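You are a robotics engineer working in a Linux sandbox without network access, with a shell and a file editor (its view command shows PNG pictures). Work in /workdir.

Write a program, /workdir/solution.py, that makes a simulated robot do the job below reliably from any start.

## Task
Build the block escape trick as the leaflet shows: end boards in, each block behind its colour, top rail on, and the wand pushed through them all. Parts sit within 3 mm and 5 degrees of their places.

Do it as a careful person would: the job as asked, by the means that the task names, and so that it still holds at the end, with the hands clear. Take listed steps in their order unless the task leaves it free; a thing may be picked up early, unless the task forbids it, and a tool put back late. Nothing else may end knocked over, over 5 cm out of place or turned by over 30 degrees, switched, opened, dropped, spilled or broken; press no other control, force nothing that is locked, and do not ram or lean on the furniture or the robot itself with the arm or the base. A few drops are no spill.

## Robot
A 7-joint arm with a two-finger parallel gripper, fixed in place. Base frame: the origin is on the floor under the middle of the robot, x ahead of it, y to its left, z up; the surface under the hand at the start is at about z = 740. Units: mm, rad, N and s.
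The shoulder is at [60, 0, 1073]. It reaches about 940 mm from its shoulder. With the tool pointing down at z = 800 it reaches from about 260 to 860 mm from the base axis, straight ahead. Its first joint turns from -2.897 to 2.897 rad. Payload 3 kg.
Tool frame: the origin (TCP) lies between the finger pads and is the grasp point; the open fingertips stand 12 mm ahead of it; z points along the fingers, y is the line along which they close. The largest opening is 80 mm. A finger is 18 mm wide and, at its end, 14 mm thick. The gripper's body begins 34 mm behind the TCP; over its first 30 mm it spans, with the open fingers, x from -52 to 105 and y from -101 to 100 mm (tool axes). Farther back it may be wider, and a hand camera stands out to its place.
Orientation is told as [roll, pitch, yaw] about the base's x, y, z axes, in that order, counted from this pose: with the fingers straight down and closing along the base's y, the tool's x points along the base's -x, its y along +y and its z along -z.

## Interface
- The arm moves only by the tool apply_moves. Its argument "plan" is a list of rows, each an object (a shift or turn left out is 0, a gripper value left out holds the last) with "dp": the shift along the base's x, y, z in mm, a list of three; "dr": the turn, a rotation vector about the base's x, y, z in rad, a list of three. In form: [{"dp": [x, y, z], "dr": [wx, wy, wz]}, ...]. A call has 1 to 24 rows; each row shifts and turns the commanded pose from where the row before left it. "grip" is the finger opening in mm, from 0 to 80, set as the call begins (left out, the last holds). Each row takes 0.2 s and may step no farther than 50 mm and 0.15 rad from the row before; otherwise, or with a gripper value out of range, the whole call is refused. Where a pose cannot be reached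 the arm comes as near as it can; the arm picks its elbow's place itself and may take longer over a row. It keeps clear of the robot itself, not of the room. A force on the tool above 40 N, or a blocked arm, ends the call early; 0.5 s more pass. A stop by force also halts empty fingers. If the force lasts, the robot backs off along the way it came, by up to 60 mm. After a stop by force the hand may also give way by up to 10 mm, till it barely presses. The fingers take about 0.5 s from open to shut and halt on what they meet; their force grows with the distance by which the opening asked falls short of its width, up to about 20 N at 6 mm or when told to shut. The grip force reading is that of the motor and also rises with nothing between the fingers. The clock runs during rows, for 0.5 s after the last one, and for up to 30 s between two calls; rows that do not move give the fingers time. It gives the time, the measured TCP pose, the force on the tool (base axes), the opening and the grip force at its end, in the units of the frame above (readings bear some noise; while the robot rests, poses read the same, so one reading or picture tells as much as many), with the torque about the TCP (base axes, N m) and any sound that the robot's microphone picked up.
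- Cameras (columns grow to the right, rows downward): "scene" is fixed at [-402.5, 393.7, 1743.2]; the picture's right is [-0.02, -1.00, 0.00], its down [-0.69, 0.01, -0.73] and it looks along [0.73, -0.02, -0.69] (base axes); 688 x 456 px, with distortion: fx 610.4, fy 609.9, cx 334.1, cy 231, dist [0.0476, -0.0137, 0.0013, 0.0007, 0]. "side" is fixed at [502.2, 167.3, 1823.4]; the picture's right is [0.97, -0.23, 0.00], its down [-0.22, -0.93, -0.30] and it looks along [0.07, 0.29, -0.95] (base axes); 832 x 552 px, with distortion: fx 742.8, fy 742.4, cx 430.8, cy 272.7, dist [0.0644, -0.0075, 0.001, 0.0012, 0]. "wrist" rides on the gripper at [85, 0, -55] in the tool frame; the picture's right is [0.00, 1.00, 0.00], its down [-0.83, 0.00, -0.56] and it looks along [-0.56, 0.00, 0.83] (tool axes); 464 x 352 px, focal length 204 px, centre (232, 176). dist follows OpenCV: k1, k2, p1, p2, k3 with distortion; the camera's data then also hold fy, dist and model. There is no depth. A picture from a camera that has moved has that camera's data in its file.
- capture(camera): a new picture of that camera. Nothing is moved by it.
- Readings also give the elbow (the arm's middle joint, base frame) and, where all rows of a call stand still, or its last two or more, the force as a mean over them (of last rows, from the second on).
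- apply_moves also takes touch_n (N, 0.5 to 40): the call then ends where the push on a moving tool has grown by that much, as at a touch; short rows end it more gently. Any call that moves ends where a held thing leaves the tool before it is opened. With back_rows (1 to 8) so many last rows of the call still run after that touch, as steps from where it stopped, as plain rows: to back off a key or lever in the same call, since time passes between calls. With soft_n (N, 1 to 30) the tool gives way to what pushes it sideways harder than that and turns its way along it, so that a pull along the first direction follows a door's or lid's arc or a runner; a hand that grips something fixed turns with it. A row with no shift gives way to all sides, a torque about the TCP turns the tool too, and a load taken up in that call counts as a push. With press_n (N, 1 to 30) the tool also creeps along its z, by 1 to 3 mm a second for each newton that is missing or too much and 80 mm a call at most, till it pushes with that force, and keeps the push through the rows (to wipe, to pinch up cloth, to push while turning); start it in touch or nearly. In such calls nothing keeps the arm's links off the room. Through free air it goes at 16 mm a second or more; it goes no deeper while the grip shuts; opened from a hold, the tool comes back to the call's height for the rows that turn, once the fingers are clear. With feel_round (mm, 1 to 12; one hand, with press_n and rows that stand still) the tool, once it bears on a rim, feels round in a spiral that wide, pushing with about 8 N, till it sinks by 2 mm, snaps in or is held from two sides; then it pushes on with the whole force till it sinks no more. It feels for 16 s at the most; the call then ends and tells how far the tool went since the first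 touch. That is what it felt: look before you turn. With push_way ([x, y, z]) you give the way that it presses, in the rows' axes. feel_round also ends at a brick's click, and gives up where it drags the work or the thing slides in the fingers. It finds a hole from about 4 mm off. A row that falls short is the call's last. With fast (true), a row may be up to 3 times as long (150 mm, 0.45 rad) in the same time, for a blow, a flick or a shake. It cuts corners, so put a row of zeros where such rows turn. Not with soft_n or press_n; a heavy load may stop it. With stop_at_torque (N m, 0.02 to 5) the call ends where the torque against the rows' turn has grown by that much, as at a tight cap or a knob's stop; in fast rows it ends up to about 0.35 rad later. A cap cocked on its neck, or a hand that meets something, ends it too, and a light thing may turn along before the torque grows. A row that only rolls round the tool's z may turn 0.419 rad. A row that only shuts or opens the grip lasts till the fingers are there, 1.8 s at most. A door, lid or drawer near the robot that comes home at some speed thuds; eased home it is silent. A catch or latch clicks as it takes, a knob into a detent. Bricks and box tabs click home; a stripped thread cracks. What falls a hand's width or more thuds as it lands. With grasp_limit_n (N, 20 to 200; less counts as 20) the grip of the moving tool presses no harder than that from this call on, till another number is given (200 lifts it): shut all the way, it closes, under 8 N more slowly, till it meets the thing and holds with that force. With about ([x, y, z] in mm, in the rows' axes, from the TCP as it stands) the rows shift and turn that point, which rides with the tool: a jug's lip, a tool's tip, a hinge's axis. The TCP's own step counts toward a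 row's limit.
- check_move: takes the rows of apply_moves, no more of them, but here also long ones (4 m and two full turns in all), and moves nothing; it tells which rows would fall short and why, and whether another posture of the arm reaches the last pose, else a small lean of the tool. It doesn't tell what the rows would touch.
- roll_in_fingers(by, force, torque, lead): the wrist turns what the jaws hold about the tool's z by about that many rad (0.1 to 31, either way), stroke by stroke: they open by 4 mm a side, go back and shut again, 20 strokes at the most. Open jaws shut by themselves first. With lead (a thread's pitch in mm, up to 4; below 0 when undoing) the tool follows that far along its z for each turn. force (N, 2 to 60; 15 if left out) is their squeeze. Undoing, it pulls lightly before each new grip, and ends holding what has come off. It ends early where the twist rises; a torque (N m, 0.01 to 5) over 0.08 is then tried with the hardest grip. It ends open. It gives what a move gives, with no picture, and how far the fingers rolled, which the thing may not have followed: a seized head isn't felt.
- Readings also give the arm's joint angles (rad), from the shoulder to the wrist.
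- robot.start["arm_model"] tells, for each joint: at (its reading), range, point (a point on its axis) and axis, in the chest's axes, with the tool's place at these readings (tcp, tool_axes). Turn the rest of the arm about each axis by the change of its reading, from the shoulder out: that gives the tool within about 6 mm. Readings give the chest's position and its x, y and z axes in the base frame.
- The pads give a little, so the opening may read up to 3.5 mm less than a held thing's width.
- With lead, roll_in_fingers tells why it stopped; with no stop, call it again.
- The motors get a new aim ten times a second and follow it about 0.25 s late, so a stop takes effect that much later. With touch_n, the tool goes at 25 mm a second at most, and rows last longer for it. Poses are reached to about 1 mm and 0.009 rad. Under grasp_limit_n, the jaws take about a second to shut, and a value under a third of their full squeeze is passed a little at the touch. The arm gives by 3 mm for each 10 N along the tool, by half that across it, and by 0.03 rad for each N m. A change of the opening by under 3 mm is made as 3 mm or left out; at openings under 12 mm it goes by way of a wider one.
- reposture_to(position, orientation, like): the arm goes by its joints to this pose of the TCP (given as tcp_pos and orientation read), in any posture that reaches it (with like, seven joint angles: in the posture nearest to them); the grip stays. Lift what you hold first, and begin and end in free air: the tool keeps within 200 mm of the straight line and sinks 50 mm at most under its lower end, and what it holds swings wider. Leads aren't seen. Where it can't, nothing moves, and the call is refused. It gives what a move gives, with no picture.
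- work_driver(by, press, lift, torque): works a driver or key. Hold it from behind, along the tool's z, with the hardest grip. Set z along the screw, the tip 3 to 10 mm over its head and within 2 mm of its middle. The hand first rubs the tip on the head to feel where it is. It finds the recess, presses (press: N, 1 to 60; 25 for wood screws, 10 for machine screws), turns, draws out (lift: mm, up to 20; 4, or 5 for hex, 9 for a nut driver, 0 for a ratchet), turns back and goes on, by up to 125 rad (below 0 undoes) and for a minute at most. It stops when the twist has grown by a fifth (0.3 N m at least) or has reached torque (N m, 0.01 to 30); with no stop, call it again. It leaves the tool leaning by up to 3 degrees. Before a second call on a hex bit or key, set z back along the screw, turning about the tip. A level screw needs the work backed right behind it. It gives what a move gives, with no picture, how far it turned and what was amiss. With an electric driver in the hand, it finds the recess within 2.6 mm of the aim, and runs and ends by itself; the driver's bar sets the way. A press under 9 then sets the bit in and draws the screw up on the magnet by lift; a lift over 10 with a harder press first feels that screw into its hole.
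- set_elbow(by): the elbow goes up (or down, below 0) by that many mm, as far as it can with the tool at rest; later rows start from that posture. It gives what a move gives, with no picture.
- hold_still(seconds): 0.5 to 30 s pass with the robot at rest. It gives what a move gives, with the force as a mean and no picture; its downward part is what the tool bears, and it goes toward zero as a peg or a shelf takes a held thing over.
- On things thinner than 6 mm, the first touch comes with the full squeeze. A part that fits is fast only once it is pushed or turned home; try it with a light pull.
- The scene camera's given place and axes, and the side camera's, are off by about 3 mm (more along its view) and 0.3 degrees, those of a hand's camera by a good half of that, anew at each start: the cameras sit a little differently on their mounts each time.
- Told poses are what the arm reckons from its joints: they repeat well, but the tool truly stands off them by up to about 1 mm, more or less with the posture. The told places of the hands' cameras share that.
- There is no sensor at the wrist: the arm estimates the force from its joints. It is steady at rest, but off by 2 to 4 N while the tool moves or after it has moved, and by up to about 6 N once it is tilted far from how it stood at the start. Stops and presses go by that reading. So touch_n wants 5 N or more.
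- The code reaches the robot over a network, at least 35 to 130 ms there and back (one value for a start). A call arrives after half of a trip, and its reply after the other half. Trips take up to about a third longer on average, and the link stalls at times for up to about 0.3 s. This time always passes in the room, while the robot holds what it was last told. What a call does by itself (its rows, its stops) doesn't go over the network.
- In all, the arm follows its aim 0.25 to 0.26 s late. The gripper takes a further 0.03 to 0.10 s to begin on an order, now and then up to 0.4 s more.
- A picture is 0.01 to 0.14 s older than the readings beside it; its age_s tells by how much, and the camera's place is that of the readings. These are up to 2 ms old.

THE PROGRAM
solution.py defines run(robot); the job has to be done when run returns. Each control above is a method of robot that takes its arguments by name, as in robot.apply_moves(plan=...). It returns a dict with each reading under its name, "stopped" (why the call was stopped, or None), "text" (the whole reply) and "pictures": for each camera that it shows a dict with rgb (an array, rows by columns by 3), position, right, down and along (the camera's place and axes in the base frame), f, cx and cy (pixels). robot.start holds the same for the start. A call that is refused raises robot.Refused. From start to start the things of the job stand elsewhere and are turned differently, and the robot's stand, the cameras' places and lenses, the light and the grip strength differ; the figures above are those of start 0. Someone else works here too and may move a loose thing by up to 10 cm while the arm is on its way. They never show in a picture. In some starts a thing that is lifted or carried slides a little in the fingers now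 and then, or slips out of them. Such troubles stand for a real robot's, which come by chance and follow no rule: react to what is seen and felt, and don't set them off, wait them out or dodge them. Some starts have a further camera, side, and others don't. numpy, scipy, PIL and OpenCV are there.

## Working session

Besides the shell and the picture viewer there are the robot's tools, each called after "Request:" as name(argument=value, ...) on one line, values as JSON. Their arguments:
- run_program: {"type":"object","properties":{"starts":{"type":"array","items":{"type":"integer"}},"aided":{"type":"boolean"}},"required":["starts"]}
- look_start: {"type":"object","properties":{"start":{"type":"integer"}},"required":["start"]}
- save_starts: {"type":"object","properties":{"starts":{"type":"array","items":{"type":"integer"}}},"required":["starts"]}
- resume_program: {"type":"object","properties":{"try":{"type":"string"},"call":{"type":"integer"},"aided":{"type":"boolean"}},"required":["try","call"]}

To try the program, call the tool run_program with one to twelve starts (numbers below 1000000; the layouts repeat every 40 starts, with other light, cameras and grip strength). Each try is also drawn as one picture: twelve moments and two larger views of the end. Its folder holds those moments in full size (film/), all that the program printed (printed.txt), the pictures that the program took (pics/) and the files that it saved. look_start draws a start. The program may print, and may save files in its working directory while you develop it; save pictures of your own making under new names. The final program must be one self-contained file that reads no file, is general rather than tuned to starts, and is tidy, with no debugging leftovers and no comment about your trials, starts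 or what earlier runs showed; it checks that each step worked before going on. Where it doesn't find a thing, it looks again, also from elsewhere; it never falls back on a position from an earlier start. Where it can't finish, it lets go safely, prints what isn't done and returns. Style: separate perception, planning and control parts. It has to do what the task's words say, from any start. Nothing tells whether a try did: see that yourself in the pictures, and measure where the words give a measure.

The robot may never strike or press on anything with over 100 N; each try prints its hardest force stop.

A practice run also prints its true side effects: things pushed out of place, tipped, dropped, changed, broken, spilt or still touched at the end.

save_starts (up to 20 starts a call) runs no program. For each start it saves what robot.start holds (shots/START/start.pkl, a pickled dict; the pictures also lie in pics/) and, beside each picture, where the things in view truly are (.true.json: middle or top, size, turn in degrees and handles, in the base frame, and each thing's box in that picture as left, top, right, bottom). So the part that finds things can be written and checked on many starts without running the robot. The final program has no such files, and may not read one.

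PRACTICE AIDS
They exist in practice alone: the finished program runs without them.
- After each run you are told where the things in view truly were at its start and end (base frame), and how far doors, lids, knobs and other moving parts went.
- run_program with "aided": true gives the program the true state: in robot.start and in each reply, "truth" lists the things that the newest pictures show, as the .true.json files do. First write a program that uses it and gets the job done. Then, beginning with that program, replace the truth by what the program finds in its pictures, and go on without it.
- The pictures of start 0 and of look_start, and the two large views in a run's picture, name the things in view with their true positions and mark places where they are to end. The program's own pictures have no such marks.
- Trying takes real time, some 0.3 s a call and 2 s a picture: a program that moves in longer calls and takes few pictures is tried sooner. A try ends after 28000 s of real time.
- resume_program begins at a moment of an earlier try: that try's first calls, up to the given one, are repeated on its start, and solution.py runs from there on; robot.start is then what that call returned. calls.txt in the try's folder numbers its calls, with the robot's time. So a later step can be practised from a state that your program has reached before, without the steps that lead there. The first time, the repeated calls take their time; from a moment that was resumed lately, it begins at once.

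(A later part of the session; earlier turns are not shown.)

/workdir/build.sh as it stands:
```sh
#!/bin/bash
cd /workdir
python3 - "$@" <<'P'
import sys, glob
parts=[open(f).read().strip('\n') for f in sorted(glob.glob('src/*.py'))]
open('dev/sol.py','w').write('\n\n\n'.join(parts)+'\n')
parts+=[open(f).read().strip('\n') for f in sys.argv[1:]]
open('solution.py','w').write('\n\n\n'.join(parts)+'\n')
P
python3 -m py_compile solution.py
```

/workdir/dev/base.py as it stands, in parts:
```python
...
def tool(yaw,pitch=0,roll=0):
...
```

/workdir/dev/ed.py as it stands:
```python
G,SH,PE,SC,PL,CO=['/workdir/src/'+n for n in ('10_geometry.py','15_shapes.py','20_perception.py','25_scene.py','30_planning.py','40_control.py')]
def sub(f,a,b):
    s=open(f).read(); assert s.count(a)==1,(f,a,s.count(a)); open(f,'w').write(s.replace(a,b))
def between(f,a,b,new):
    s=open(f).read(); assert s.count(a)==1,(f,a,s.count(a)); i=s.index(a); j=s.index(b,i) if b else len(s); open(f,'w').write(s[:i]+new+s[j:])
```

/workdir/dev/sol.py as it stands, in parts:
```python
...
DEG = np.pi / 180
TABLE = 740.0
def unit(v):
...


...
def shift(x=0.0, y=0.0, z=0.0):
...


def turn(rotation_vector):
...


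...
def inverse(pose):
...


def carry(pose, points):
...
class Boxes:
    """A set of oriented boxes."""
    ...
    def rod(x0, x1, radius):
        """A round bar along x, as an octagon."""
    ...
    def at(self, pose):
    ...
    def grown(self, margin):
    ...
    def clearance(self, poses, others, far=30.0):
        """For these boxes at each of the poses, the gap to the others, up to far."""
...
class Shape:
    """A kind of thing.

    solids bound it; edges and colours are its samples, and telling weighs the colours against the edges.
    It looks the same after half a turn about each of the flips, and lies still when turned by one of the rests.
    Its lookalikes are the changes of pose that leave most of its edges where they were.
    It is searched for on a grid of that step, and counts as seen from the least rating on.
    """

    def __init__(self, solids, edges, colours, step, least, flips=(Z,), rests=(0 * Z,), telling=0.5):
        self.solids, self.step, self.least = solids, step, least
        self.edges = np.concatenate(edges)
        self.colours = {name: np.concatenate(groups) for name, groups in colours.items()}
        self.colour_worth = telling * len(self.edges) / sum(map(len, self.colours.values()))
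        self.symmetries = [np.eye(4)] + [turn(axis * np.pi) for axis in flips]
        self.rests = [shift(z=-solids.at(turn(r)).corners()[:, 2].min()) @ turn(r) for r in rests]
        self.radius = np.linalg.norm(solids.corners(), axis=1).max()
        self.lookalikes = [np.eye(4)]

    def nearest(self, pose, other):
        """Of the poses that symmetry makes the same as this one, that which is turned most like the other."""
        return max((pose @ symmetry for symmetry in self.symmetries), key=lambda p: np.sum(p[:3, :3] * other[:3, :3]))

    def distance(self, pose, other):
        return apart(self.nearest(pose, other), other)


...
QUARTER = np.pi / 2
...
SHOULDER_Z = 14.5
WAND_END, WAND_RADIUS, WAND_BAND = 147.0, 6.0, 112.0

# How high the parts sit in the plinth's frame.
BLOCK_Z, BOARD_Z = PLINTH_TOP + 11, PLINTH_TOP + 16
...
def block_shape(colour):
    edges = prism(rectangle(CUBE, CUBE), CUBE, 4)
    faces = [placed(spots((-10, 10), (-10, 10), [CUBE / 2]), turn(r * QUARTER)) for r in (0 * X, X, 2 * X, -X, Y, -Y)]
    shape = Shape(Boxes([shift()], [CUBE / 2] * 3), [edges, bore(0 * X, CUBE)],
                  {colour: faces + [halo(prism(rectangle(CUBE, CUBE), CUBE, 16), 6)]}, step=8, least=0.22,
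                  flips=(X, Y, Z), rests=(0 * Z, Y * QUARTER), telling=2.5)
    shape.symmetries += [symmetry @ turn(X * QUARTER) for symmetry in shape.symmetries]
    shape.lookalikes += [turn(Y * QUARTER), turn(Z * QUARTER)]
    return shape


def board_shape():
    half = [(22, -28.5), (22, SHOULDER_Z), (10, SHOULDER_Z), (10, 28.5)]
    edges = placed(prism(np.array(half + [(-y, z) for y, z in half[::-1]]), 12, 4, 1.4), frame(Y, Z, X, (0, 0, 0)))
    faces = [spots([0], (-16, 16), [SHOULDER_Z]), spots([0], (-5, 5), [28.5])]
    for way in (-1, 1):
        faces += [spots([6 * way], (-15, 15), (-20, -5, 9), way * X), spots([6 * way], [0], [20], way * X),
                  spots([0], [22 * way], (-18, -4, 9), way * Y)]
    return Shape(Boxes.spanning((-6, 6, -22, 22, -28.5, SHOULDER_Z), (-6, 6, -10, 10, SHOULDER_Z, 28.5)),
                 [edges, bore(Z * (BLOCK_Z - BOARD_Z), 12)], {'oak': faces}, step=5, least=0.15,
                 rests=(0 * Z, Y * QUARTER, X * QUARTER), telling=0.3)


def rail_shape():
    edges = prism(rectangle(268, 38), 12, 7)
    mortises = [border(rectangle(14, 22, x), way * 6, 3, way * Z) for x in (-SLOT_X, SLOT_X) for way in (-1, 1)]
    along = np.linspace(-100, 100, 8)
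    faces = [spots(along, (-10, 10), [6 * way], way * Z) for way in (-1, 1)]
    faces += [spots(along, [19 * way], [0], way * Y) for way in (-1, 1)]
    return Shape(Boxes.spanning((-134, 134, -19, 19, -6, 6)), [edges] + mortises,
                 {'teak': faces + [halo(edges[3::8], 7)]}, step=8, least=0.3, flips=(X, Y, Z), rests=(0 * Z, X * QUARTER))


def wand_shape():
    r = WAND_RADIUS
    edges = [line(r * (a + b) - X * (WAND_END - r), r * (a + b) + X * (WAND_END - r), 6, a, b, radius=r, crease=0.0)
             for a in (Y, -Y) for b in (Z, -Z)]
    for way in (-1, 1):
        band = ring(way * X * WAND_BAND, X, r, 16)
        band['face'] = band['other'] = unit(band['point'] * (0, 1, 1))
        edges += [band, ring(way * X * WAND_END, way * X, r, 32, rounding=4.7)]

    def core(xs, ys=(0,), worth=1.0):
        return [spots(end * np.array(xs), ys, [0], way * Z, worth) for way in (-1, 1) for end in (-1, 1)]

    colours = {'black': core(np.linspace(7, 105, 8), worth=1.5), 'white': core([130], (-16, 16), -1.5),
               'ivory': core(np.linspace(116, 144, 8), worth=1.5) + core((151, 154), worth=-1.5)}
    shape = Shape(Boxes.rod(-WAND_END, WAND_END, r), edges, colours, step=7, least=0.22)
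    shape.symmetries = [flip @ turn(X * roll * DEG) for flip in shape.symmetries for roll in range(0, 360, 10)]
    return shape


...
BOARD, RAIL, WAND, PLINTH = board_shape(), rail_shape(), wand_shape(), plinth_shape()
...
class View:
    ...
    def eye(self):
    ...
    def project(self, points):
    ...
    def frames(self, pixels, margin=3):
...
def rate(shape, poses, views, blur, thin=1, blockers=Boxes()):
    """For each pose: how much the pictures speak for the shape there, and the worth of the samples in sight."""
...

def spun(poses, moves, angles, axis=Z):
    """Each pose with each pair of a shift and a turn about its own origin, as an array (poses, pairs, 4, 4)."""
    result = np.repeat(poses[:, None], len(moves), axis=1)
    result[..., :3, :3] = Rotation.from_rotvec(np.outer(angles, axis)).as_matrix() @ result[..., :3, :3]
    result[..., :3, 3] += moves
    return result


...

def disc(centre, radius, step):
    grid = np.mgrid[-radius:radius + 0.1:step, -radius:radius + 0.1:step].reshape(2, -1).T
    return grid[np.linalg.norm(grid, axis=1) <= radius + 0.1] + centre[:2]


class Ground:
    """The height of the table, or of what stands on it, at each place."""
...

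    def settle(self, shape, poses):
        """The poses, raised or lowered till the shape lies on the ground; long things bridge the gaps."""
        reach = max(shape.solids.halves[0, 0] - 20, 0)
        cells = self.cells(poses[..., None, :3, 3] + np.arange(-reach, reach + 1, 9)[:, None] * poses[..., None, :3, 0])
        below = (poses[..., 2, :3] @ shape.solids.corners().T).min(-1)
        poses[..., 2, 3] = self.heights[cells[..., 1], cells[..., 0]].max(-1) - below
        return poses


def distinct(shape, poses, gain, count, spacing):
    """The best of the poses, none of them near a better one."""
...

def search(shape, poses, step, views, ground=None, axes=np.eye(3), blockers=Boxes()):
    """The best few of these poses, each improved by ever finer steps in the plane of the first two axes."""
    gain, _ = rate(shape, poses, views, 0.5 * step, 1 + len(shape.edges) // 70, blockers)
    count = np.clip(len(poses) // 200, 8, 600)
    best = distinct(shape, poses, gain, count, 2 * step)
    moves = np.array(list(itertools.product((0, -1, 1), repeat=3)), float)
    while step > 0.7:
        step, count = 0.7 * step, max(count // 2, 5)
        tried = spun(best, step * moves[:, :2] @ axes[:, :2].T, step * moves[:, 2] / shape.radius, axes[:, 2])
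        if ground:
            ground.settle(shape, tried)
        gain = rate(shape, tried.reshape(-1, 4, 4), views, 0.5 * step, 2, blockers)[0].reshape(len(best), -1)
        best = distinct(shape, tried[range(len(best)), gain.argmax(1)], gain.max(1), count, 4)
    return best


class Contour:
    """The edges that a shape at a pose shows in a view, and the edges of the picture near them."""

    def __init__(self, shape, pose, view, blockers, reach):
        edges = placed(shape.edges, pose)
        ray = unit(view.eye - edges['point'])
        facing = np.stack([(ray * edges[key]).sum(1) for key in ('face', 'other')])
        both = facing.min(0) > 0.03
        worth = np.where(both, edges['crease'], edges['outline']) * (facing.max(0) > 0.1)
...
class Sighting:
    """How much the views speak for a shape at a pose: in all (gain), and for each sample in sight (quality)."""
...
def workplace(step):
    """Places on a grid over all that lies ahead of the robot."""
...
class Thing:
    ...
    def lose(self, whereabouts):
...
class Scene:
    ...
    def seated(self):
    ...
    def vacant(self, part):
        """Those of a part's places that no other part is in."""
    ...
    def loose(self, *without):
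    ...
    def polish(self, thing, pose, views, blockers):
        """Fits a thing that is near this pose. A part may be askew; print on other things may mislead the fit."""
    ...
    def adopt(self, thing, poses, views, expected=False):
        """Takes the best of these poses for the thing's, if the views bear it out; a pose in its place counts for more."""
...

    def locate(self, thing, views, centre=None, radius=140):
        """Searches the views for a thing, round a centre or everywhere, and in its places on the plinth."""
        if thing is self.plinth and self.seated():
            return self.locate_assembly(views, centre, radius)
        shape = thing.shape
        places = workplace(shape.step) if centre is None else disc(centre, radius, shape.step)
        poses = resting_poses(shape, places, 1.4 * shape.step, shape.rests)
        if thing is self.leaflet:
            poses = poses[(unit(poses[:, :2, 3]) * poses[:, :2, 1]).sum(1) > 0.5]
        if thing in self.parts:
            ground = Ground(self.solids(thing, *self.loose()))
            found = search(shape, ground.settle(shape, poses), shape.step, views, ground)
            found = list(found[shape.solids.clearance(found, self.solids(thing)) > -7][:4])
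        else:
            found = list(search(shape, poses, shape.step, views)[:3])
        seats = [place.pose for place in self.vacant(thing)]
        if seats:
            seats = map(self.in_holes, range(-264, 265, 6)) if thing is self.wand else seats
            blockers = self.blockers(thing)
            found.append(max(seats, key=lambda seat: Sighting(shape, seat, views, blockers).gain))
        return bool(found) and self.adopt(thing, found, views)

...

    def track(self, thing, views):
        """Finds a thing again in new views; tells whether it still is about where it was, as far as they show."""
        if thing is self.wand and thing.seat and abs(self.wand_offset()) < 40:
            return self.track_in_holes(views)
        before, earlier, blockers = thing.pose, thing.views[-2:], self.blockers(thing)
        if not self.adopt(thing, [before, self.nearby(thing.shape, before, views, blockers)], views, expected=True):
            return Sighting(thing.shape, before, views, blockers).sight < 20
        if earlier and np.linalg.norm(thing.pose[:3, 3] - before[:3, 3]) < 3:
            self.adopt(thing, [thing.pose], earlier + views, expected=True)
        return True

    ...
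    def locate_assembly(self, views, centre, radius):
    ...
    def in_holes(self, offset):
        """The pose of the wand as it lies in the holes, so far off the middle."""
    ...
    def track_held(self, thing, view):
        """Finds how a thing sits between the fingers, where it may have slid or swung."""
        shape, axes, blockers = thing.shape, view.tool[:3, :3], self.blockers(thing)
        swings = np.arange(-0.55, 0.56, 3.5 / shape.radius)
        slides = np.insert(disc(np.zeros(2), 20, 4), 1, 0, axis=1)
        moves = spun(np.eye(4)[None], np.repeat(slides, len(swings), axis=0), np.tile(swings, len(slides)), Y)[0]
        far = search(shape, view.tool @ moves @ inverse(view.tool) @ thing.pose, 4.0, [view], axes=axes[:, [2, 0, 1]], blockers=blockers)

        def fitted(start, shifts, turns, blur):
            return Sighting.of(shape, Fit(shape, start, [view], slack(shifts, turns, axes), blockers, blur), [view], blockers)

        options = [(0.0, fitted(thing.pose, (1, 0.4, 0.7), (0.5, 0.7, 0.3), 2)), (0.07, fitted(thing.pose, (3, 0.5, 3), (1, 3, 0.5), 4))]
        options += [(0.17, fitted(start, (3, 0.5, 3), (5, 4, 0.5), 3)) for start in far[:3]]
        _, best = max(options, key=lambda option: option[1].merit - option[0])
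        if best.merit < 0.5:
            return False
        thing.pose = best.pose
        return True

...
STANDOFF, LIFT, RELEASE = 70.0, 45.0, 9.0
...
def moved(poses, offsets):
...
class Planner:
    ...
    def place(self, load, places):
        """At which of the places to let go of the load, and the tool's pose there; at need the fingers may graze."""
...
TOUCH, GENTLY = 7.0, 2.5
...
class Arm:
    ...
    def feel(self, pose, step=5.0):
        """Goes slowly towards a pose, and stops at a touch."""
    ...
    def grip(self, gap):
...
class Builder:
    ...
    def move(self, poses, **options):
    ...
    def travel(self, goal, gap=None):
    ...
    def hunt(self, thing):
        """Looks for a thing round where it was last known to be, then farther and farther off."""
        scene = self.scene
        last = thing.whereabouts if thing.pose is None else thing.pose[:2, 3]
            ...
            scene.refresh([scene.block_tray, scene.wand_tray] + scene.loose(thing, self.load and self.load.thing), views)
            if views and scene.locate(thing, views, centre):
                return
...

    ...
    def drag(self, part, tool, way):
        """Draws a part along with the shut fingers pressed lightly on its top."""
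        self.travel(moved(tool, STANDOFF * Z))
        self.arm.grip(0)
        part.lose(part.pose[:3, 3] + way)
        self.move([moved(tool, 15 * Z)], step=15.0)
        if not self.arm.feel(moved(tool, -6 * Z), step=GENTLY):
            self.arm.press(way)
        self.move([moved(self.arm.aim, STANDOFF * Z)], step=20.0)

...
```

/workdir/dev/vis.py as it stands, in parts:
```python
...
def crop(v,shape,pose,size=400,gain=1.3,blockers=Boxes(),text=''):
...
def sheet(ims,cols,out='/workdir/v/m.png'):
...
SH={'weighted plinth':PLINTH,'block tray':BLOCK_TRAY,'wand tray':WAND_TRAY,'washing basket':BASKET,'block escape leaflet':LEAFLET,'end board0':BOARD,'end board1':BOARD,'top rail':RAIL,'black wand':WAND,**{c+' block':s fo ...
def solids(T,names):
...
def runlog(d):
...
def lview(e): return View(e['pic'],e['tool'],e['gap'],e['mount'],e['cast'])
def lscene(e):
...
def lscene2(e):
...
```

```bash
cd /workdir/dev && cat vis.py pics.py | head -90; grep -n "" ../runs/017_start89/hook.txt | sed -n 20,32p | cut -c1-170
```

```text
import sys; sys.path.insert(0,'/workdir/dev')
import json, pickle, glob, re
from sol import *
def old(d,n,gap=80,mount=np.eye(4)):
    j=json.load(open(f'{d}/pics/{n:03d}_wrist.json')); j['rgb']=cv2.imread(f'{d}/pics/{n:03d}_wrist.png')[:,:,::-1].copy()
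    cam=frame(j['right'],j['down'],j['along'],j['position']); tool=cam@inverse(CAMERA_MOUNT)
    return View(j,tool,gap,mount)
def tpose(t): return upright(*t['centre'],t['yaw']*DEG)
def image(v,gain=1.3,k=4):
    im=np.clip(v.light**(1/2.2)*255*gain,0,255).astype(np.uint8)[:,:,::-1]
    return cv2.resize(im,None,fx=k,fy=k,interpolation=cv2.INTER_CUBIC)
def overlay(v,shape,pose,im=None,k=4,gain=1.3,col=(0,255,255),blockers=Boxes()):
    if im is None: im=image(v,gain,k)
    c=Contour(shape,pose,v,blockers,2)
    for p in c.pixels: cv2.circle(im,tuple(np.round(((p+0.5)*k-0.5)*16).astype(int).tolist()),16,col,-1,cv2.LINE_AA,4)
    return im,c
def crop(v,shape,pose,size=400,gain=1.3,blockers=Boxes(),text=''):
    px=v.project(shape.solids.at(pose).corners()); px=np.clip(px,0,v.size); lo,hi=px.min(0),px.max(0)
    m=(lo+hi)/2; h=max((hi-lo).max()/2*1.25,12); k=size/(2*h)
    M=np.array([[k,0,size/2-k*m[0]],[0,k,size/2-k*m[1]]])
    im=cv2.warpAffine(np.clip(v.light**(1/2.2)*255*gain,0,255).astype(np.uint8)[:,:,::-1].copy(),M,(size,size),flags=cv2.INTER_CUBIC)
    c=Contour(shape,pose,v,blockers,2)
    for p in c.pixels: cv2.circle(im,tuple(np.round((M@[*p,1])*16).astype(int).tolist()),20,(0,255,255),-1,cv2.LINE_AA,4)
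    cv2.putText(im,text,(3,14),0,0.5,(255,255,255),1)
    return im
def sheet(ims,cols,out='/workdir/v/m.png'):
    ims=list(ims)
    while len(ims)%cols: ims.append(ims[0]*0)
    cv2.imwrite(out,np.vstack([np.hstack(ims[r:r+cols]) for r in range(0,len(ims),cols)]))
np.set_printoptions(precision=2,suppress=True,linewidth=170)
def dataset(which=None):
    for f in sorted(glob.glob('/workdir/runs/008_*/log.pkl')):
        s=int(re.search(r'start(\d+)',f).group(1))
        if which and s not in which: continue
        d=pickle.load(open(f,'rb')); T={}
        for l in d['log']:
            for k,t in enumerate(l['truth']):
                n=t['name']
                if 'yaw' not in t: continue
                if n=='end board': n+=str(k%2)
                T[n]=tpose(t)
        yield s,[(l['tag'],View(l['pic'],l['tool'],l['gap'],np.eye(4))) for l in d['log'] if l['cam']=='wrist'],T
def truth(T,n):
    P=T[n].copy()
    if 'tray' in n or 'basket' in n or 'leaflet' in n: P[2,3]=TABLE
    if 'leaflet' in n: P=P@shift(y=-96.5)
    return P
SH={'weighted plinth':PLINTH,'block tray':BLOCK_TRAY,'wand tray':WAND_TRAY,'washing basket':BASKET,'block escape leaflet':LEAFLET,'end board0':BOARD,'end board1':BOARD,'top rail':RAIL,'black wand':WAND,**{c+' block':s for c,s in BLOCKS.items()}}
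def solids(T,names):
    b=Boxes()
    for n in names: b=b+SH[n].solids.at(truth(T,n))
    return b
def runlog(d):
    d=glob.glob(f'/workdir/runs/{d}*')[0] if not d.startswith('/') else d
    return {e['n']:e for e in pickle.load(open(d+'/log.pkl','rb'))['views']}
def lview(e): return View(e['pic'],e['tool'],e['gap'],e['mount'],e['cast'])
def lscene(e):
    sc=Scene(); sc.mount,sc.cast=e['mount'],e['cast']
    for t,(n,p,s) in zip(sc.furniture+sc.parts,e['poses']): t.pose=p
    if e['load']:
        c=[t for t in sc.parts if t.name==e['load'][0]]
        P=e['tool']@inverse(e['load'][1])
        t=c[0] if len(c)==1 else min(c,key=lambda t:[s for n,p,s in e['poses']][(sc.furniture+sc.parts).index(t)]*1e4+apart(t.pose,P)[0])
        t.pose=P; sc.held=t
    return sc
def lscene2(e):
    sc=lscene(e); sc.dots=['green','red','yellow','purple','orange','blue']; sc.plinth.shape=plinth_shape(sc.dots); assign_places(sc)
    for t,(n,p,s) in zip(sc.furniture+sc.parts,e['poses']):
        if s: t.seat=min(sc.vacant(t),key=lambda pl:apart(pl.pose,t.pose)[0])
    return sc
def terr(e,name,P):
    ts=[t for t in e['truth'] if t['name']==name]
    if not ts: return np.full(4,np.nan)
    t=min(ts,key=lambda t:np.linalg.norm(P[:3,3]-t['centre'])); return np.array([*(P[:3,3]-t['centre']),wrap(yaw_of(P)-t['yaw']*DEG,np.pi)/DEG])
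from vis import *
L=runlog(sys.argv[1]); k=float(sys.argv[2]); cols=int(sys.argv[3]); ims=[]
for n in sys.argv[4:]:
    o=n.endswith('o'); n=int(n.rstrip('o')); e=L[n]; v=lview(e); im=image(v,1.0,k)
    if o:
        sc=lscene(e)
        for t in sc.furniture+sc.parts:
            if t.pose is not None and carry(inverse(v.pose),t.pose[:3,3])[2]>20: overlay(v,t.shape,t.pose,im,k,blockers=sc.blockers(t))
    cv2.putText(im,str(n),(4,18),0,0.6,(255,255,255),2); ims.append(im)
sheet(ims,cols)
20:[78s c31 p12]   plinth True [-0.5 -0.2  0.4] [0. 0. 0.] q0.58 err [-0.3 -0.4  0.4] 0.5
21:[83s c35 p12]      touch [ -2.    1.2 -13.8] [-0.  -0.  -0.1] [-0.5, 2.2, 5.1]
22:[85s c36 p12] INSERT r581 tw-15 p-10 ro-0 mouth [-0.1  1.  -0.8] [ 0.   0.2 -0.3] -> [ 0.3  0.5 -0.7] [-0.1 -0.1  0. ] n1 end [-0.1 -0.3 -0.5] [ 0.1  0.1 -0. ] None [-
23:[88s c39 p13]   plinth True [-0.2 -0.   0.2] [-0.   0.   0.1] q0.55 err [-0.4 -0.3  0.6] 0.6
24:[88s c39 p13]   track end board True [-0.1 -0.5  0.2] [ 0.   0.  -0.7] q33/0.47 err [ 0.2 -0.5  0.8] -0.1 SEAT [-0.1 -0.5  0.2] [ 0.   0.  -0.7]
25:[91s c41 p14]   track end board True [ 0.2 -0.2 -0.2] [-0.1  0.1 -0.1] q21/0.26 err [ 0.   0.1 -0.1] -0.6 
26:[96s c44 p14] SEIZE end board w12 gap26 at [0. 0. 9.] r787 tw-23 p-0 ro-0 read 11.8 off [ 0.3  0.  -0.3] [0.  0.1 0. ]
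27:[102s c47 p14]    STOP stopped in row 14: the held thing left the tool; the commanded pose is now the measured one [] [502.4, 440.7, 865.0] [-0.2, 2.5, 1.5] 0.0 [1.15,
28:[102s c47 p14] SETBACK in move : the arm was stopped on its way 
29:[102s c47 p14] HUNT end board
30:[107s c51 p16] locate end board False   
31:[116s c55 p18] locate blue block False   
32:[116s c55 p18] locate purple block False   
```

```bash
cd /workdir/dev && python3 pics.py 017_start89 1.6 2 15 16 17 18 && python3 -c "
from vis import *
L=runlog('017_start89'); print([t for t in L[16]['truth'] if 'board' in t['name']]); print(lscene(L[16]).wand_tray.pose)"
```

```text
[{'name': 'end board', 'centre': [362.0, 496.0, 786.0], 'size': [12.0, 44.0, 57.0], 'yaw': -47.0, 'tilt': 0, 'foot_top_z': [758.0, 815.0]}, {'name': 'end board', 'centre': [544.0, 508.0, 756.0], 'size': [12.0, 44.0, 57.0], 'yaw': -44.0, 'tilt': 89, 'foot_top_z': [740.0, 772.0]}]
[[ -0.71  -0.7   -0.   683.75]
 [  0.7   -0.71  -0.   411.02]
 [  0.    -0.     1.   739.92]
 [  0.     0.     0.     1.  ]]
```

View /workdir/v/m.png

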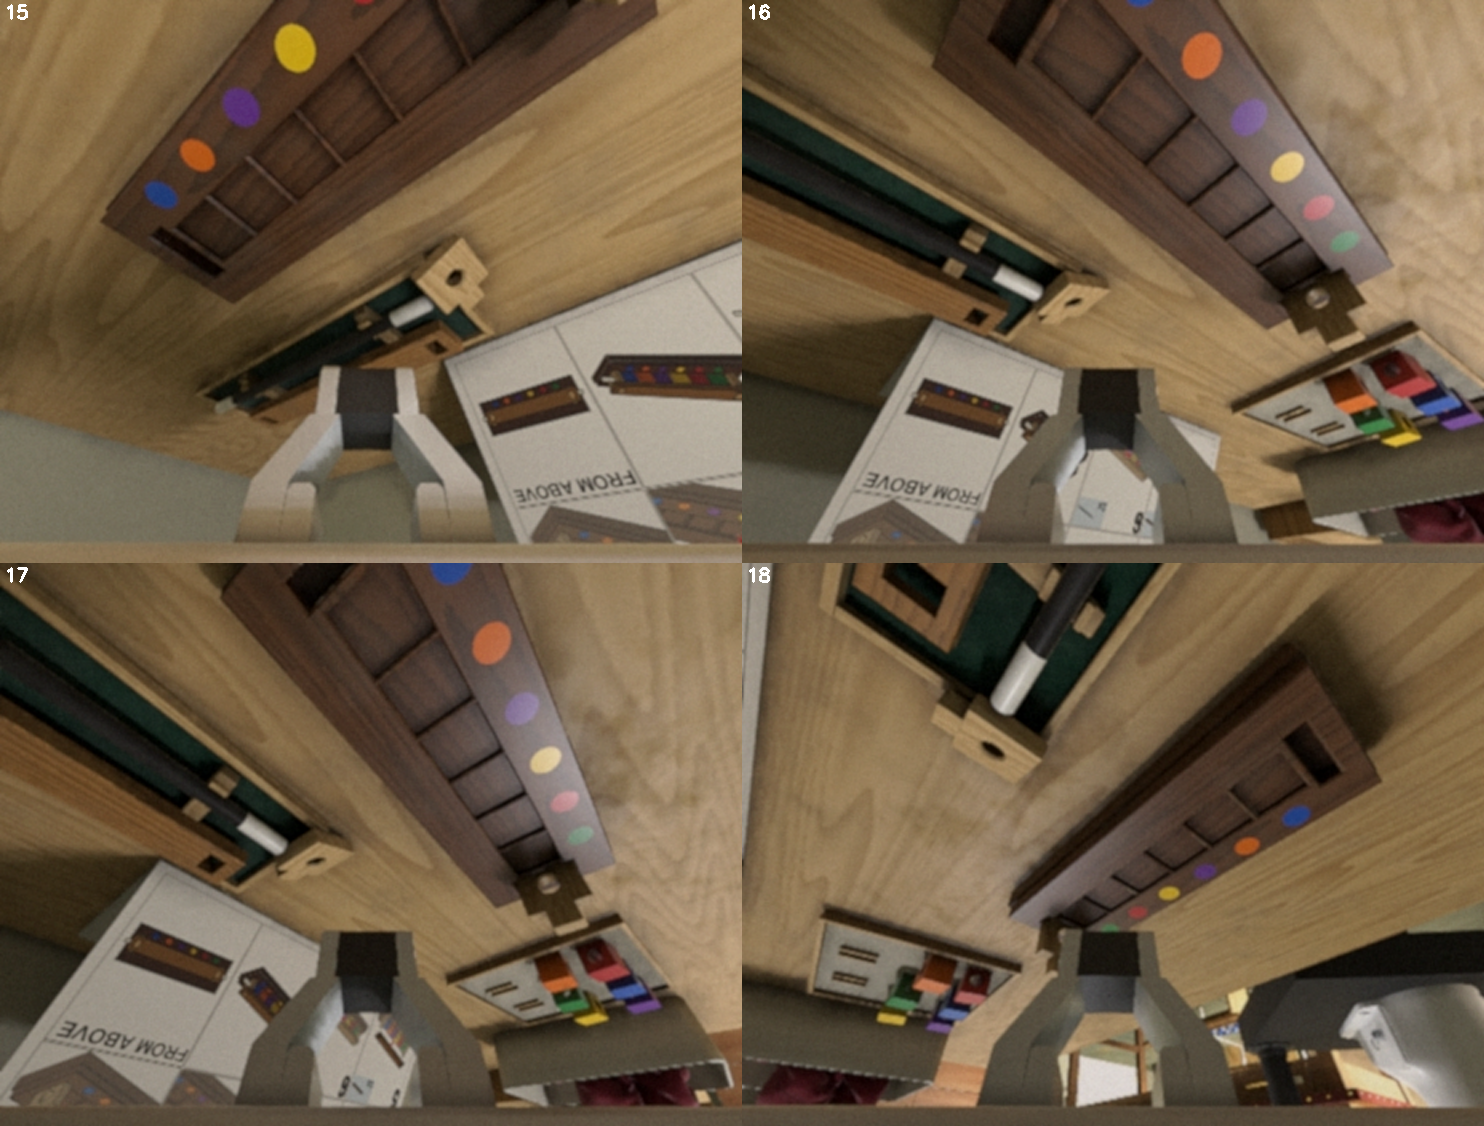

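```bash
cd /workdir/dev && grep -n "spun(\|search(\|nearby(\|rests\b" ../src/*.py | cut -c1-170; cat > e49.py <<'E'
from ed import *
sub(SH,'''    It looks the same after half a turn about each of the flips, and lies still when turned by one of the rests.
''','''    It looks the same after half a turn about each of the flips.
    Its rests are the directions in it that may point up when it lies flat; its leans, when it is propped on something.
''')
sub(SH,"flips=(Z,), rests=(0 * Z,), telling=0.5):","flips=(Z,), rests=(Z,), leans=(), telling=0.5):")
sub(SH,'''        self.rests = [shift(z=-solids.at(turn(r)).corners()[:, 2].min()) @ turn(r) for r in rests]
''','''        self.rests, self.leans = ([self.standing(unit(up)) for up in ups] for ups in (rests, leans))
''')
sub(SH,'''    def nearest(self, pose, other):''','''    def standing(self, up):
        """The pose in which that direction points up, and the lowest corner is at the height 0."""
        pose = turn(unit(np.cross(up, Z)) * np.arccos(up[2]))
        return shift(z=-self.solids.at(pose).corners()[:, 2].min()) @ pose

    def nearest(self, pose, other):''')
sub(SH,"flips=(X, Y, Z), rests=(0 * Z, Y * QUARTER), telling=2.5)","flips=(X, Y, Z), rests=(Z, X), leans=(Z + 0.4 * Y, Z + Y, Z + 0.4 * X, Z + X, X + 0.4 * Z), telling=2.5)")
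sub(SH,"rests=(0 * Z, Y * QUARTER, X * QUARTER), telling=0.3)","rests=(Z, X, Y), leans=[X + slope * axis for axis in (Y, Z) for slope in (-0.8, -0.35, 0.35, 0.8)], telling=0.3)")
sub(SH,"step=8, least=0.3, flips=(X, Y, Z), rests=(0 * Z, X * QUARTER))","step=8, least=0.3, flips=(X, Y, Z),\n                 rests=(Z, Y), leans=LONG_LEANS + [Z + 0.35 * Y, Z + 0.8 * Y])")
sub(SH,"edges, colours, step=7, least=0.22)","edges, colours, step=7, least=0.22, leans=LONG_LEANS)")
sub(SH,"WAND_END, WAND_RADIUS, WAND_BAND = 147.0, 6.0, 112.0\n","WAND_END, WAND_RADIUS, WAND_BAND = 147.0, 6.0, 112.0\nLONG_LEANS = [Z + slope * X for slope in (0.09, 0.18, 0.29, 0.42)]\n")
between(PE,"def spun(poses","def disc(centre",'''def spun(poses, changes):
    """Each pose with each change, a shift and then a turn about its own origin, as an array (poses, changes, 4, 4)."""
    result = np.repeat(poses[:, None], len(changes), axis=1)
    result[..., :3, :3] = Rotation.from_rotvec(changes[:, 3:]).as_matrix() @ result[..., :3, :3]
    result[..., :3, 3] += changes[:, :3]
    return result


# Three ways each in which a pose may change, as rows of a shift and a turn.
SLIDING, TIPPING = np.eye(6)[[0, 1, 5]], np.eye(6)[[2, 3, 4]]


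def steps_of(shape, freedom, sizes):
    """All mixtures of steps of these sizes in three ways; a turn is measured by how far the shape's corners go."""
    return np.array(list(itertools.product(sizes, repeat=3))) @ freedom / np.repeat([1, shape.radius], 3)


def resting_poses(shape, places, step, rests):
    """Ways for the shape to lie on the table at these places, turned in steps that move its corners by about step."""
    poses, moves = [], np.column_stack([places, np.full(len(places), TABLE), np.zeros((len(places), 3))])
    for rest in rests:
        halves = shape.distance(rest, turn(Z * np.pi) @ rest)[1] < 0.1
        period = np.pi if halves else 2 * np.pi
        angles = np.linspace(0, period, int(period * max(shape.radius / step, 3)) + 1, endpoint=False)
        poses.append(spun(np.array([turn(Z * angle) @ rest for angle in angles]), moves).reshape(-1, 4, 4))
    return np.concatenate(poses)


''')
sub(PE,'''    def settle(self, shape, poses):
        """The poses, raised or lowered till the shape lies on the ground; long things bridge the gaps."""
        reach = max(shape.solids.halves[0, 0] - 20, 0)
        cells = self.cells(poses[..., None, :3, 3] + np.arange(-reach, reach + 1, 9)[:, None] * poses[..., None, :3, 0])
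        below = (poses[..., 2, :3] @ shape.solids.corners().T).min(-1)
        poses[..., 2, 3] = self.heights[cells[..., 1], cells[..., 0]].max(-1) - below
        return poses
''','''    def under(self, points):
        cells = self.cells(points)
        return self.heights[cells[..., 1], cells[..., 0]]

    def settle(self, shape, poses):
        """The poses, raised or lowered till the shape lies flat on the ground; long things bridge the gaps."""
        reach = max(shape.solids.halves[0, 0] - 20, 0)
        axis = poses[..., None, :3, 3] + np.arange(-reach, reach + 1, 9)[:, None] * poses[..., None, :3, 0]
        poses[..., 2, 3] = self.under(axis).max(-1) - (poses[..., 2, :3] @ shape.solids.corners().T).min(-1)
        return poses

    def prop(self, shape, poses):
        """The poses, raised or lowered till a corner of the shape stands on the ground."""
        corners = shape.solids.grown(-1).corners() @ poses[:, :3, :3].transpose(0, 2, 1) + poses[:, None, :3, 3]
        poses[:, 2, 3] += (self.under(corners) - corners[..., 2]).max(1) + 1
        return poses
''')
between(PE,"def search(shape","class Contour",'''def search(shape, poses, step, views, ground=None, freedoms=(SLIDING,), blockers=Boxes()):
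    """The best few of these poses, each improved by ever finer steps in the ways that it is free to change."""
    gain, _ = rate(shape, poses, views, 0.5 * step, 1 + len(shape.edges) // 70, blockers)
    count = np.clip(len(poses) // 200, 8, 600)
    best = distinct(shape, poses, gain, count, 2 * step)
    while step > 0.7:
        step, count = 0.7 * step, max(count // 2, 5)
        for freedom in freedoms:
            tried = spun(best, steps_of(shape, freedom, (0, -step, step)))
            if ground:
                ground.settle(shape, tried)
            gain = rate(shape, tried.reshape(-1, 4, 4), views, 0.5 * step, 2, blockers)[0].reshape(len(best), -1)
            best = tried[range(len(best)), gain.argmax(1)]
        best = distinct(shape, best, gain.max(1), count, 4)
    return best


''')
between(SC,"    def locate(self, thing","    def track(self, thing",'''    def locate(self, thing, views, centre=None, radius=140, leaning=False):
        """Searches the views for a thing, round a centre or everywhere, and in its places on the plinth."""
        if thing is self.plinth and self.seated():
            return self.locate_assembly(views, centre, radius)
        shape = thing.shape
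        places = workplace(shape.step) if centre is None else disc(centre, radius, shape.step)
        poses = resting_poses(shape, places, 1.4 * shape.step, shape.rests)
        if thing is self.leaflet:
            poses = poses[(unit(poses[:, :2, 3]) * poses[:, :2, 1]).sum(1) > 0.5]
        if thing not in self.parts:
            return self.adopt(thing, search(shape, poses, shape.step, views)[:3], views)
        ground = Ground(self.solids(thing, *self.loose()))
        groups = [search(shape, ground.settle(shape, poses), shape.step, views, ground)]
        if leaning:
            step = 1.4 * shape.step
            poses = ground.prop(shape, resting_poses(shape, disc(centre, radius, step), 1.4 * step, shape.leans))
            groups.append(search(shape, poses, step, views, freedoms=(SLIDING, TIPPING)))
        found = [pose for group in groups for pose in group[shape.solids.clearance(group, self.solids(thing)) > -7][:4]]
        seats = [place.pose for place in self.vacant(thing)]
        if seats:
            seats = map(self.in_holes, range(-264, 265, 6)) if thing is self.wand else seats
            blockers = self.blockers(thing)
            found.append(max(seats, key=lambda seat: Sighting(shape, seat, views, blockers).gain))
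        return bool(found) and self.adopt(thing, found, views)

    def nearby(self, shape, pose, views, blockers, step=3.0):
        """The best pose within a few steps of this one."""
        changes = steps_of(shape, SLIDING * [[1], [1], [0.7]], step * np.array([0, -1, 1, -2, 2, -3, 3]))
        return search(shape, spun(pose[None], changes)[0], step, views, blockers=blockers)[0]

''')
between(SC,"        swings = np.arange(-0.55","        def fitted(start",'''        swings = np.arange(-0.55, 0.56, 3.5 / shape.radius)
        changes = np.array([(x, 0, z, 0, swing, 0) for x, z in disc(np.zeros(2), 20, 4) for swing in swings])
        starts = view.tool @ spun(np.eye(4)[None], changes)[0] @ inverse(view.tool) @ thing.pose
        far = search(shape, starts, 4.0, [view], freedoms=[np.kron(np.eye(2), axes.T)[[2, 0, 4]]], blockers=blockers)

''')
sub(CO,"if views and scene.locate(thing, views, centre):","if views and scene.locate(thing, views, centre, leaning=True):")
sub(CO,'''        self.travel(moved(tool, STANDOFF * Z))
        self.arm.grip(0)
        part.lose(part.pose[:3, 3] + way)
        self.move([moved(tool, 15 * Z)], step=15.0)
        if not self.arm.feel(moved(tool, -6 * Z), step=GENTLY):
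''','''        self.travel(moved(tool, STANDOFF * Z))
        self.arm.grip(0)
        depth = part.shape.solids.at(part.pose).corners()[:, 2].max() - part.pose[2, 3]
        part.lose(part.pose[:3, 3] + way)
        self.move([moved(tool, 15 * Z)], step=15.0)
        if not self.arm.feel(moved(tool, -(depth + 2) * Z), step=GENTLY):
''')
E
python3 e49.py && cd .. && ./build.sh dev/hook.py && cd dev && cat > t38.py <<'E'
from vis import *
import time
L=runlog('017_start89'); ims=[]
for n in range(15,31,2):
    e=L[n]; sc=lscene2(e); vs=[lview(L[n]),lview(L[n+1])]; t=[b for b in sc.boards if b.pose is None][0]
    # centre of the hunt: where both cameras look
    c=np.mean([v.eye+ (lambda d:d*(755-v.eye[2])/d[2])(v.tool[:3,:3]@[-np.sin(25*DEG),0,np.cos(25*DEG)]) for v in vs],0)
    t0=time.time(); r=sc.locate(t,vs,c,leaning=True)
    print(n,c,r,round(time.time()-t0,1),end=' ')
    if r:
        s=sc.polish(t,t.pose,vs,sc.blockers(t)); print(t.pose[:3,3],t.pose[2,:3],s.gain,s.quality,s.match,end=''); ims+=[crop(v,BOARD,t.pose,300) for v in vs]
    print()
if ims: sheet(ims,4)
E
python3 t38.py
```

```text
../src/15_shapes.py:80:    It looks the same after half a turn about each of the flips, and lies still when turned by one of the rests.
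../src/15_shapes.py:85:    def __init__(self, solids, edges, colours, step, least, flips=(Z,), rests=(0 * Z,), telling=0.5):
../src/15_shapes.py:91:        self.rests = [shift(z=-solids.at(turn(r)).corners()[:, 2].min()) @ turn(r) for r in rests]
../src/15_shapes.py:142:                  flips=(X, Y, Z), rests=(0 * Z, Y * QUARTER), telling=2.5)
../src/15_shapes.py:157:                 rests=(0 * Z, Y * QUARTER, X * QUARTER), telling=0.3)
../src/15_shapes.py:167:                 {'teak': faces + [halo(edges[3::8], 7)]}, step=8, least=0.3, flips=(X, Y, Z), rests=(0 * Z, X * QUARTER))
../src/20_perception.py:175:def spun(poses, moves, angles, axis=Z):
../src/20_perception.py:183:def resting_poses(shape, places, step, rests):
../src/20_perception.py:186:    for rest in rests:
../src/20_perception.py:191:        poses.append(spun(spun(rest[None], np.zeros((len(angles), 3)), angles)[0], moves, np.zeros(len(moves))))
../src/20_perception.py:232:def search(shape, poses, step, views, ground=None, axes=np.eye(3), blockers=Boxes()):
../src/20_perception.py:240:        tried = spun(best, step * moves[:, :2] @ axes[:, :2].T, step * moves[:, 2] / shape.radius, axes[:, 2])
../src/25_scene.py:131:        poses = resting_poses(shape, places, 1.4 * shape.step, shape.rests)
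../src/25_scene.py:136:            found = search(shape, ground.settle(shape, poses), shape.step, views, ground)
../src/25_scene.py:139:            found = list(search(shape, poses, shape.step, views)[:3])
../src/25_scene.py:147:    def nearby(self, shape, pose, views, blockers, axes=np.eye(3), step=3.0):
../src/25_scene.py:151:        poses = spun(pose[None], moves[:, :2] @ axes[:, :2].T, angles, axes[:, 2])[0]
../src/25_scene.py:152:        return search(shape, poses, step, views, axes=axes, blockers=blockers)[0]
../src/25_scene.py:159:        if not self.adopt(thing, [before, self.nearby(thing.shape, before, views, blockers)], views, expected=True):
../src/25_scene.py:208:        poses = resting_poses(whole, disc(centre, radius, whole.step), 1.4 * whole.step, whole.rests)
../src/25_scene.py:209:        fits = (Fit(whole, pose, views, RESTING, blockers) for pose in [self.plinth.pose, *search(whole, poses, whole.step, views)[:2]])
../src/25_scene.py:222:            near = self.nearby(whole, pose, views, self.over_assembly(whole, pose), step=2.5)
../src/25_scene.py:255:        moves = spun(np.eye(4)[None], np.repeat(slides, len(swings), axis=0), np.tile(swings, len(slides)), Y)[0]
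../src/25_scene.py:256:        far = search(shape, view.tool @ moves @ inverse(view.tool) @ thing.pose, 4.0, [view], axes=axes[:, [2, 0, 1]], blockers=blockers)
../src/30_planning.py:376:        poses = resting_poses(shape, places[self.scene.bare_table(places, 50)], shape.radius / 4, shape.rests)
15 [503.01 441.31 755.  ] True 7.6 [543.99 507.44 756.03] [0.89 0.45 0.02] 105.93270804584026 0.47238665795246493 0.7146094018279842
17 [501.09 439.98 755.  ] True 7.5 [544.12 507.29 755.94] [0.89 0.45 0.01] 102.8405090693098 0.4428767668118121 0.6863132166003046
19 [468.06 470.47 755.  ] True 7.4 [543.92 507.73 755.35] [0.9  0.44 0.02] 104.55651964496377 0.46772937247937124 0.6652916557408034
21 [659.13 470.85 755.  ] True 7.0 [543.94 507.89 755.42] [0.89 0.45 0.02] 58.56583138767777 0.31985214751612884 0.5967938193279477
23 [469.35 280.97 755.  ] False 7.5 
25 [468.74 661.03 755.  ] False 5.0 
27 [279.29 470.73 755.  ] False 6.6 
29 [659.62 280.89 755.  ] False 6.7 
```

```bash
cd /workdir/dev && tail -42 ../runs/017_start108/hook.txt | grep -v "  plinth" | sed 's/  */ /g' | cut -c1-165
```

```text
[365s c222 p52] track wand True [-0.6 -0.2 -0.2] [ 0. -0. -0.1] q57/0.51 err [-1. -0.2 0.1] -0.0 tilt23 OFFSET -127.9
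[370s c225 p52] SEIZE wand w12 gap26 at [-88.7 0. 7.4] r295 tw20 p10 ro0 read 10.5 off [-0.6 0. -0.1] [0. 0. 0.]
[375s c227 p52] touch [6.7 0.7 0.8] [-0. 0. -0.] [-1.5, 1.7, 0.1]
[378s c229 p52] PUSHED to -84.1 felt [6.7 0.7 0.8] [-0. 0. -0.] [-1.5, 1.7, 0.1] gap 10.5
[380s c231 p53] track wand True [ 1.1 0.1 -0.1] [-0. -0. 0.2] q36/0.40 err [-0.6 -0.4 -0.1] 0.2 tilt23 OFFSET -83.0
[384s c234 p53] SEIZE wand w12 gap26 at [-144.7 0. 7.4] r284 tw21 p10 ro0 read 10.9 off [0.1 0. 0.2] [0. 0. 0.]
[394s c239 p53] PUSHED to -17.5 felt [0.9 0.4 0.9] [-0. 0. -0.2] [-2.3, 0.0, 0.1] gap 10.9
[396s c241 p54] track wand True [-0.5 -0.1 -0. ] [ 0. -0. 0.] q17/0.31 err [-0.9 -0.4 -0.1] 0.1 tilt23 OFFSET -17.9
[401s c244 p54] SEIZE wand w12 gap26 at [-146. -0.7 7.5] r343 tw17 p0 ro5 read 10.9 off [1.7 0. 0.9] [-0. 0.1 -0. ]
[407s c248 p54] PUSHED to 0.1 felt [1.6 0.3 0.6] [-0.1 0.1 -0. ] [-1.0, 0.0, -0.2] gap 10.9
[407s c248 p54] INSPECT
[418s c253 p56] track top rail True [-0.7 0.2 -0.2] [-0.2 0.1 -0.3] q129/0.47 err [-0.7 0.6 -0.7] 0.2 SEAT [-0.7 0.2 -0.2] [-0.2 -0.1 0.1]
[418s c253 p56] track wand True [ 2.3 0.5 -0. ] [-0. -0.1 -0.2] q34/0.47 err [ 1.9 1.2 -0.2] -0.0 tilt23 OFFSET 2.4
[422s c255 p57] track wand True [-0.6 -0.5 0.1] [0. 0. 0.2] q16/0.43 err [ 1.2 0.8 -0.3] 0.1 tilt23 OFFSET 1.8
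[426s c258 p57] SEIZE wand w12 gap26 at [147.3 0. 7.4] r649 tw189 p-10 ro-0 read 10.7 off [-1.4 0. 0.4] [0. 0.2 0. ]
[431s c262 p57] PUSHED to 0.0 felt [-1.4 -1.2 0.4] [-0.1 0.2 -0.3] [0.0, 1.6, 0.3] gap 10.7
[431s c262 p57] INSPECT
[442s c267 p59] track top rail True [0.2 0. 0.1] [-0.2 0. -0. ] q129/0.47 err [-0.4 -0.4 -0.7] 0.3 SEAT [-0.5 0.2 -0.1] [-0.5 -0. 0.1]
[442s c267 p59] track wand True [ 1.7 0.3 -0.2] [-0. -0. 0.1] q35/0.47 err [ 3.5 1.6 -0.4] 0.3 tilt23 OFFSET 1.7
[446s c269 p60] track wand True [-0. -0.3 0.2] [ 0. 0. -0.1] q-0/-0.03 err [ 3.5 1.4 -0.1] 0.2 tilt23 OFFSET 1.7
[450s c272 p60] SEIZE wand w12 gap26 at [147.3 0. 7.4] r650 tw9 p10 ro0 read 10.5 off [0.9 0. 0.3] [0. 0. 0.]
[454s c276 p60] PUSHED to 0.4 felt [0.5 0.7 0.1] [-0.2 0. -0.1] [0.1, 1.2, 0.9] gap 10.5
[454s c276 p60] INSPECT
[466s c281 p62] track top rail True [-0. -0. -0.1] [-0.2 0. -0. ] q129/0.47 err [ 0.6 -0.3 -0.5] 0.2 SEAT [-0.5 0.2 -0.2] [-0.6 -0. 0. ]
[466s c281 p62] track wand True [-3.5 0.4 -0.8] [ 0. -0.1 0. ] q36/0.51 err [ 0.1 -0.1 -0.9] 0.3 tilt23 OFFSET -3.1
[469s c283 p63] track wand True [ 0.4 -0.3 0.8] [ 0. 0.1 -0. ] q14/0.43 err [-0.1 -0. -0.4] 0.2 tilt23 OFFSET -2.6
[474s c286 p63] SEIZE wand w12 gap26 at [147.3 0. 7.4] r645 tw189 p-10 ro-0 read 10.7 off [-0.8 0. 0.2] [ 0. -0.2 0. ]
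[479s c290 p63] PUSHED to -0.1 felt [-0.9 -0.7 0.4] [ 0.1 -0.2 -0.1] [-1.0, 1.2, 0.1] gap 10.7
[479s c290 p63] INSPECT
[489s c295 p65] track top rail True [-0. 0. 0.] [-0. 0. -0.] q128/0.47 err [ 0.2 -0.4 -0.6] 0.3 SEAT [-0.5 0.2 -0.1] [-0.6 -0. 0. ]
[489s c295 p65] track wand True [ 2.4 0.5 -0. ] [-0. -0.1 0. ] q35/0.49 err [ 2.6 1. -0.2] 0.3 tilt23 OFFSET 2.3
[489s c295 p65] VERDICT n 10 worst 1.0 top rail yaw 0 wand [-0.9 0.4 0. ]
[489s c295 p65] cpu 54
```

```bash
cd /workdir/dev && cat > t39.py <<'E'
from vis import *
L=runlog(sys.argv[1]); ims=[]
for n in map(int,sys.argv[2:]):
    e=L[n]; sc=lscene2(e); v=lview(e)
    tw=[t for t in e['truth'] if t['name']=='black wand'][0]; off=carry(inverse(sc.plinth.pose),tw['centre'])[0]
    P=sc.in_holes(off)
    for way in (-1,1):
        tip=Shape(Boxes.rod(110,160,14).at(turn(Z*np.pi*(way<0))),[WAND.edges],{'a':[WAND.edges]},1,1)
        if v.frames(v.project(carry(P,(way*140,0,0)))): ims.append(crop(v,tip,P,330,1.2,sc.blockers(sc.wand),f'{n} {way} off{off:.1f} d{np.linalg.norm(v.eye-carry(P,(way*140,0,0))):.0f}'))
sheet(ims,4)
E
python3 t39.py 017_start108 55 56 58 59
```

```text
(no output)
```

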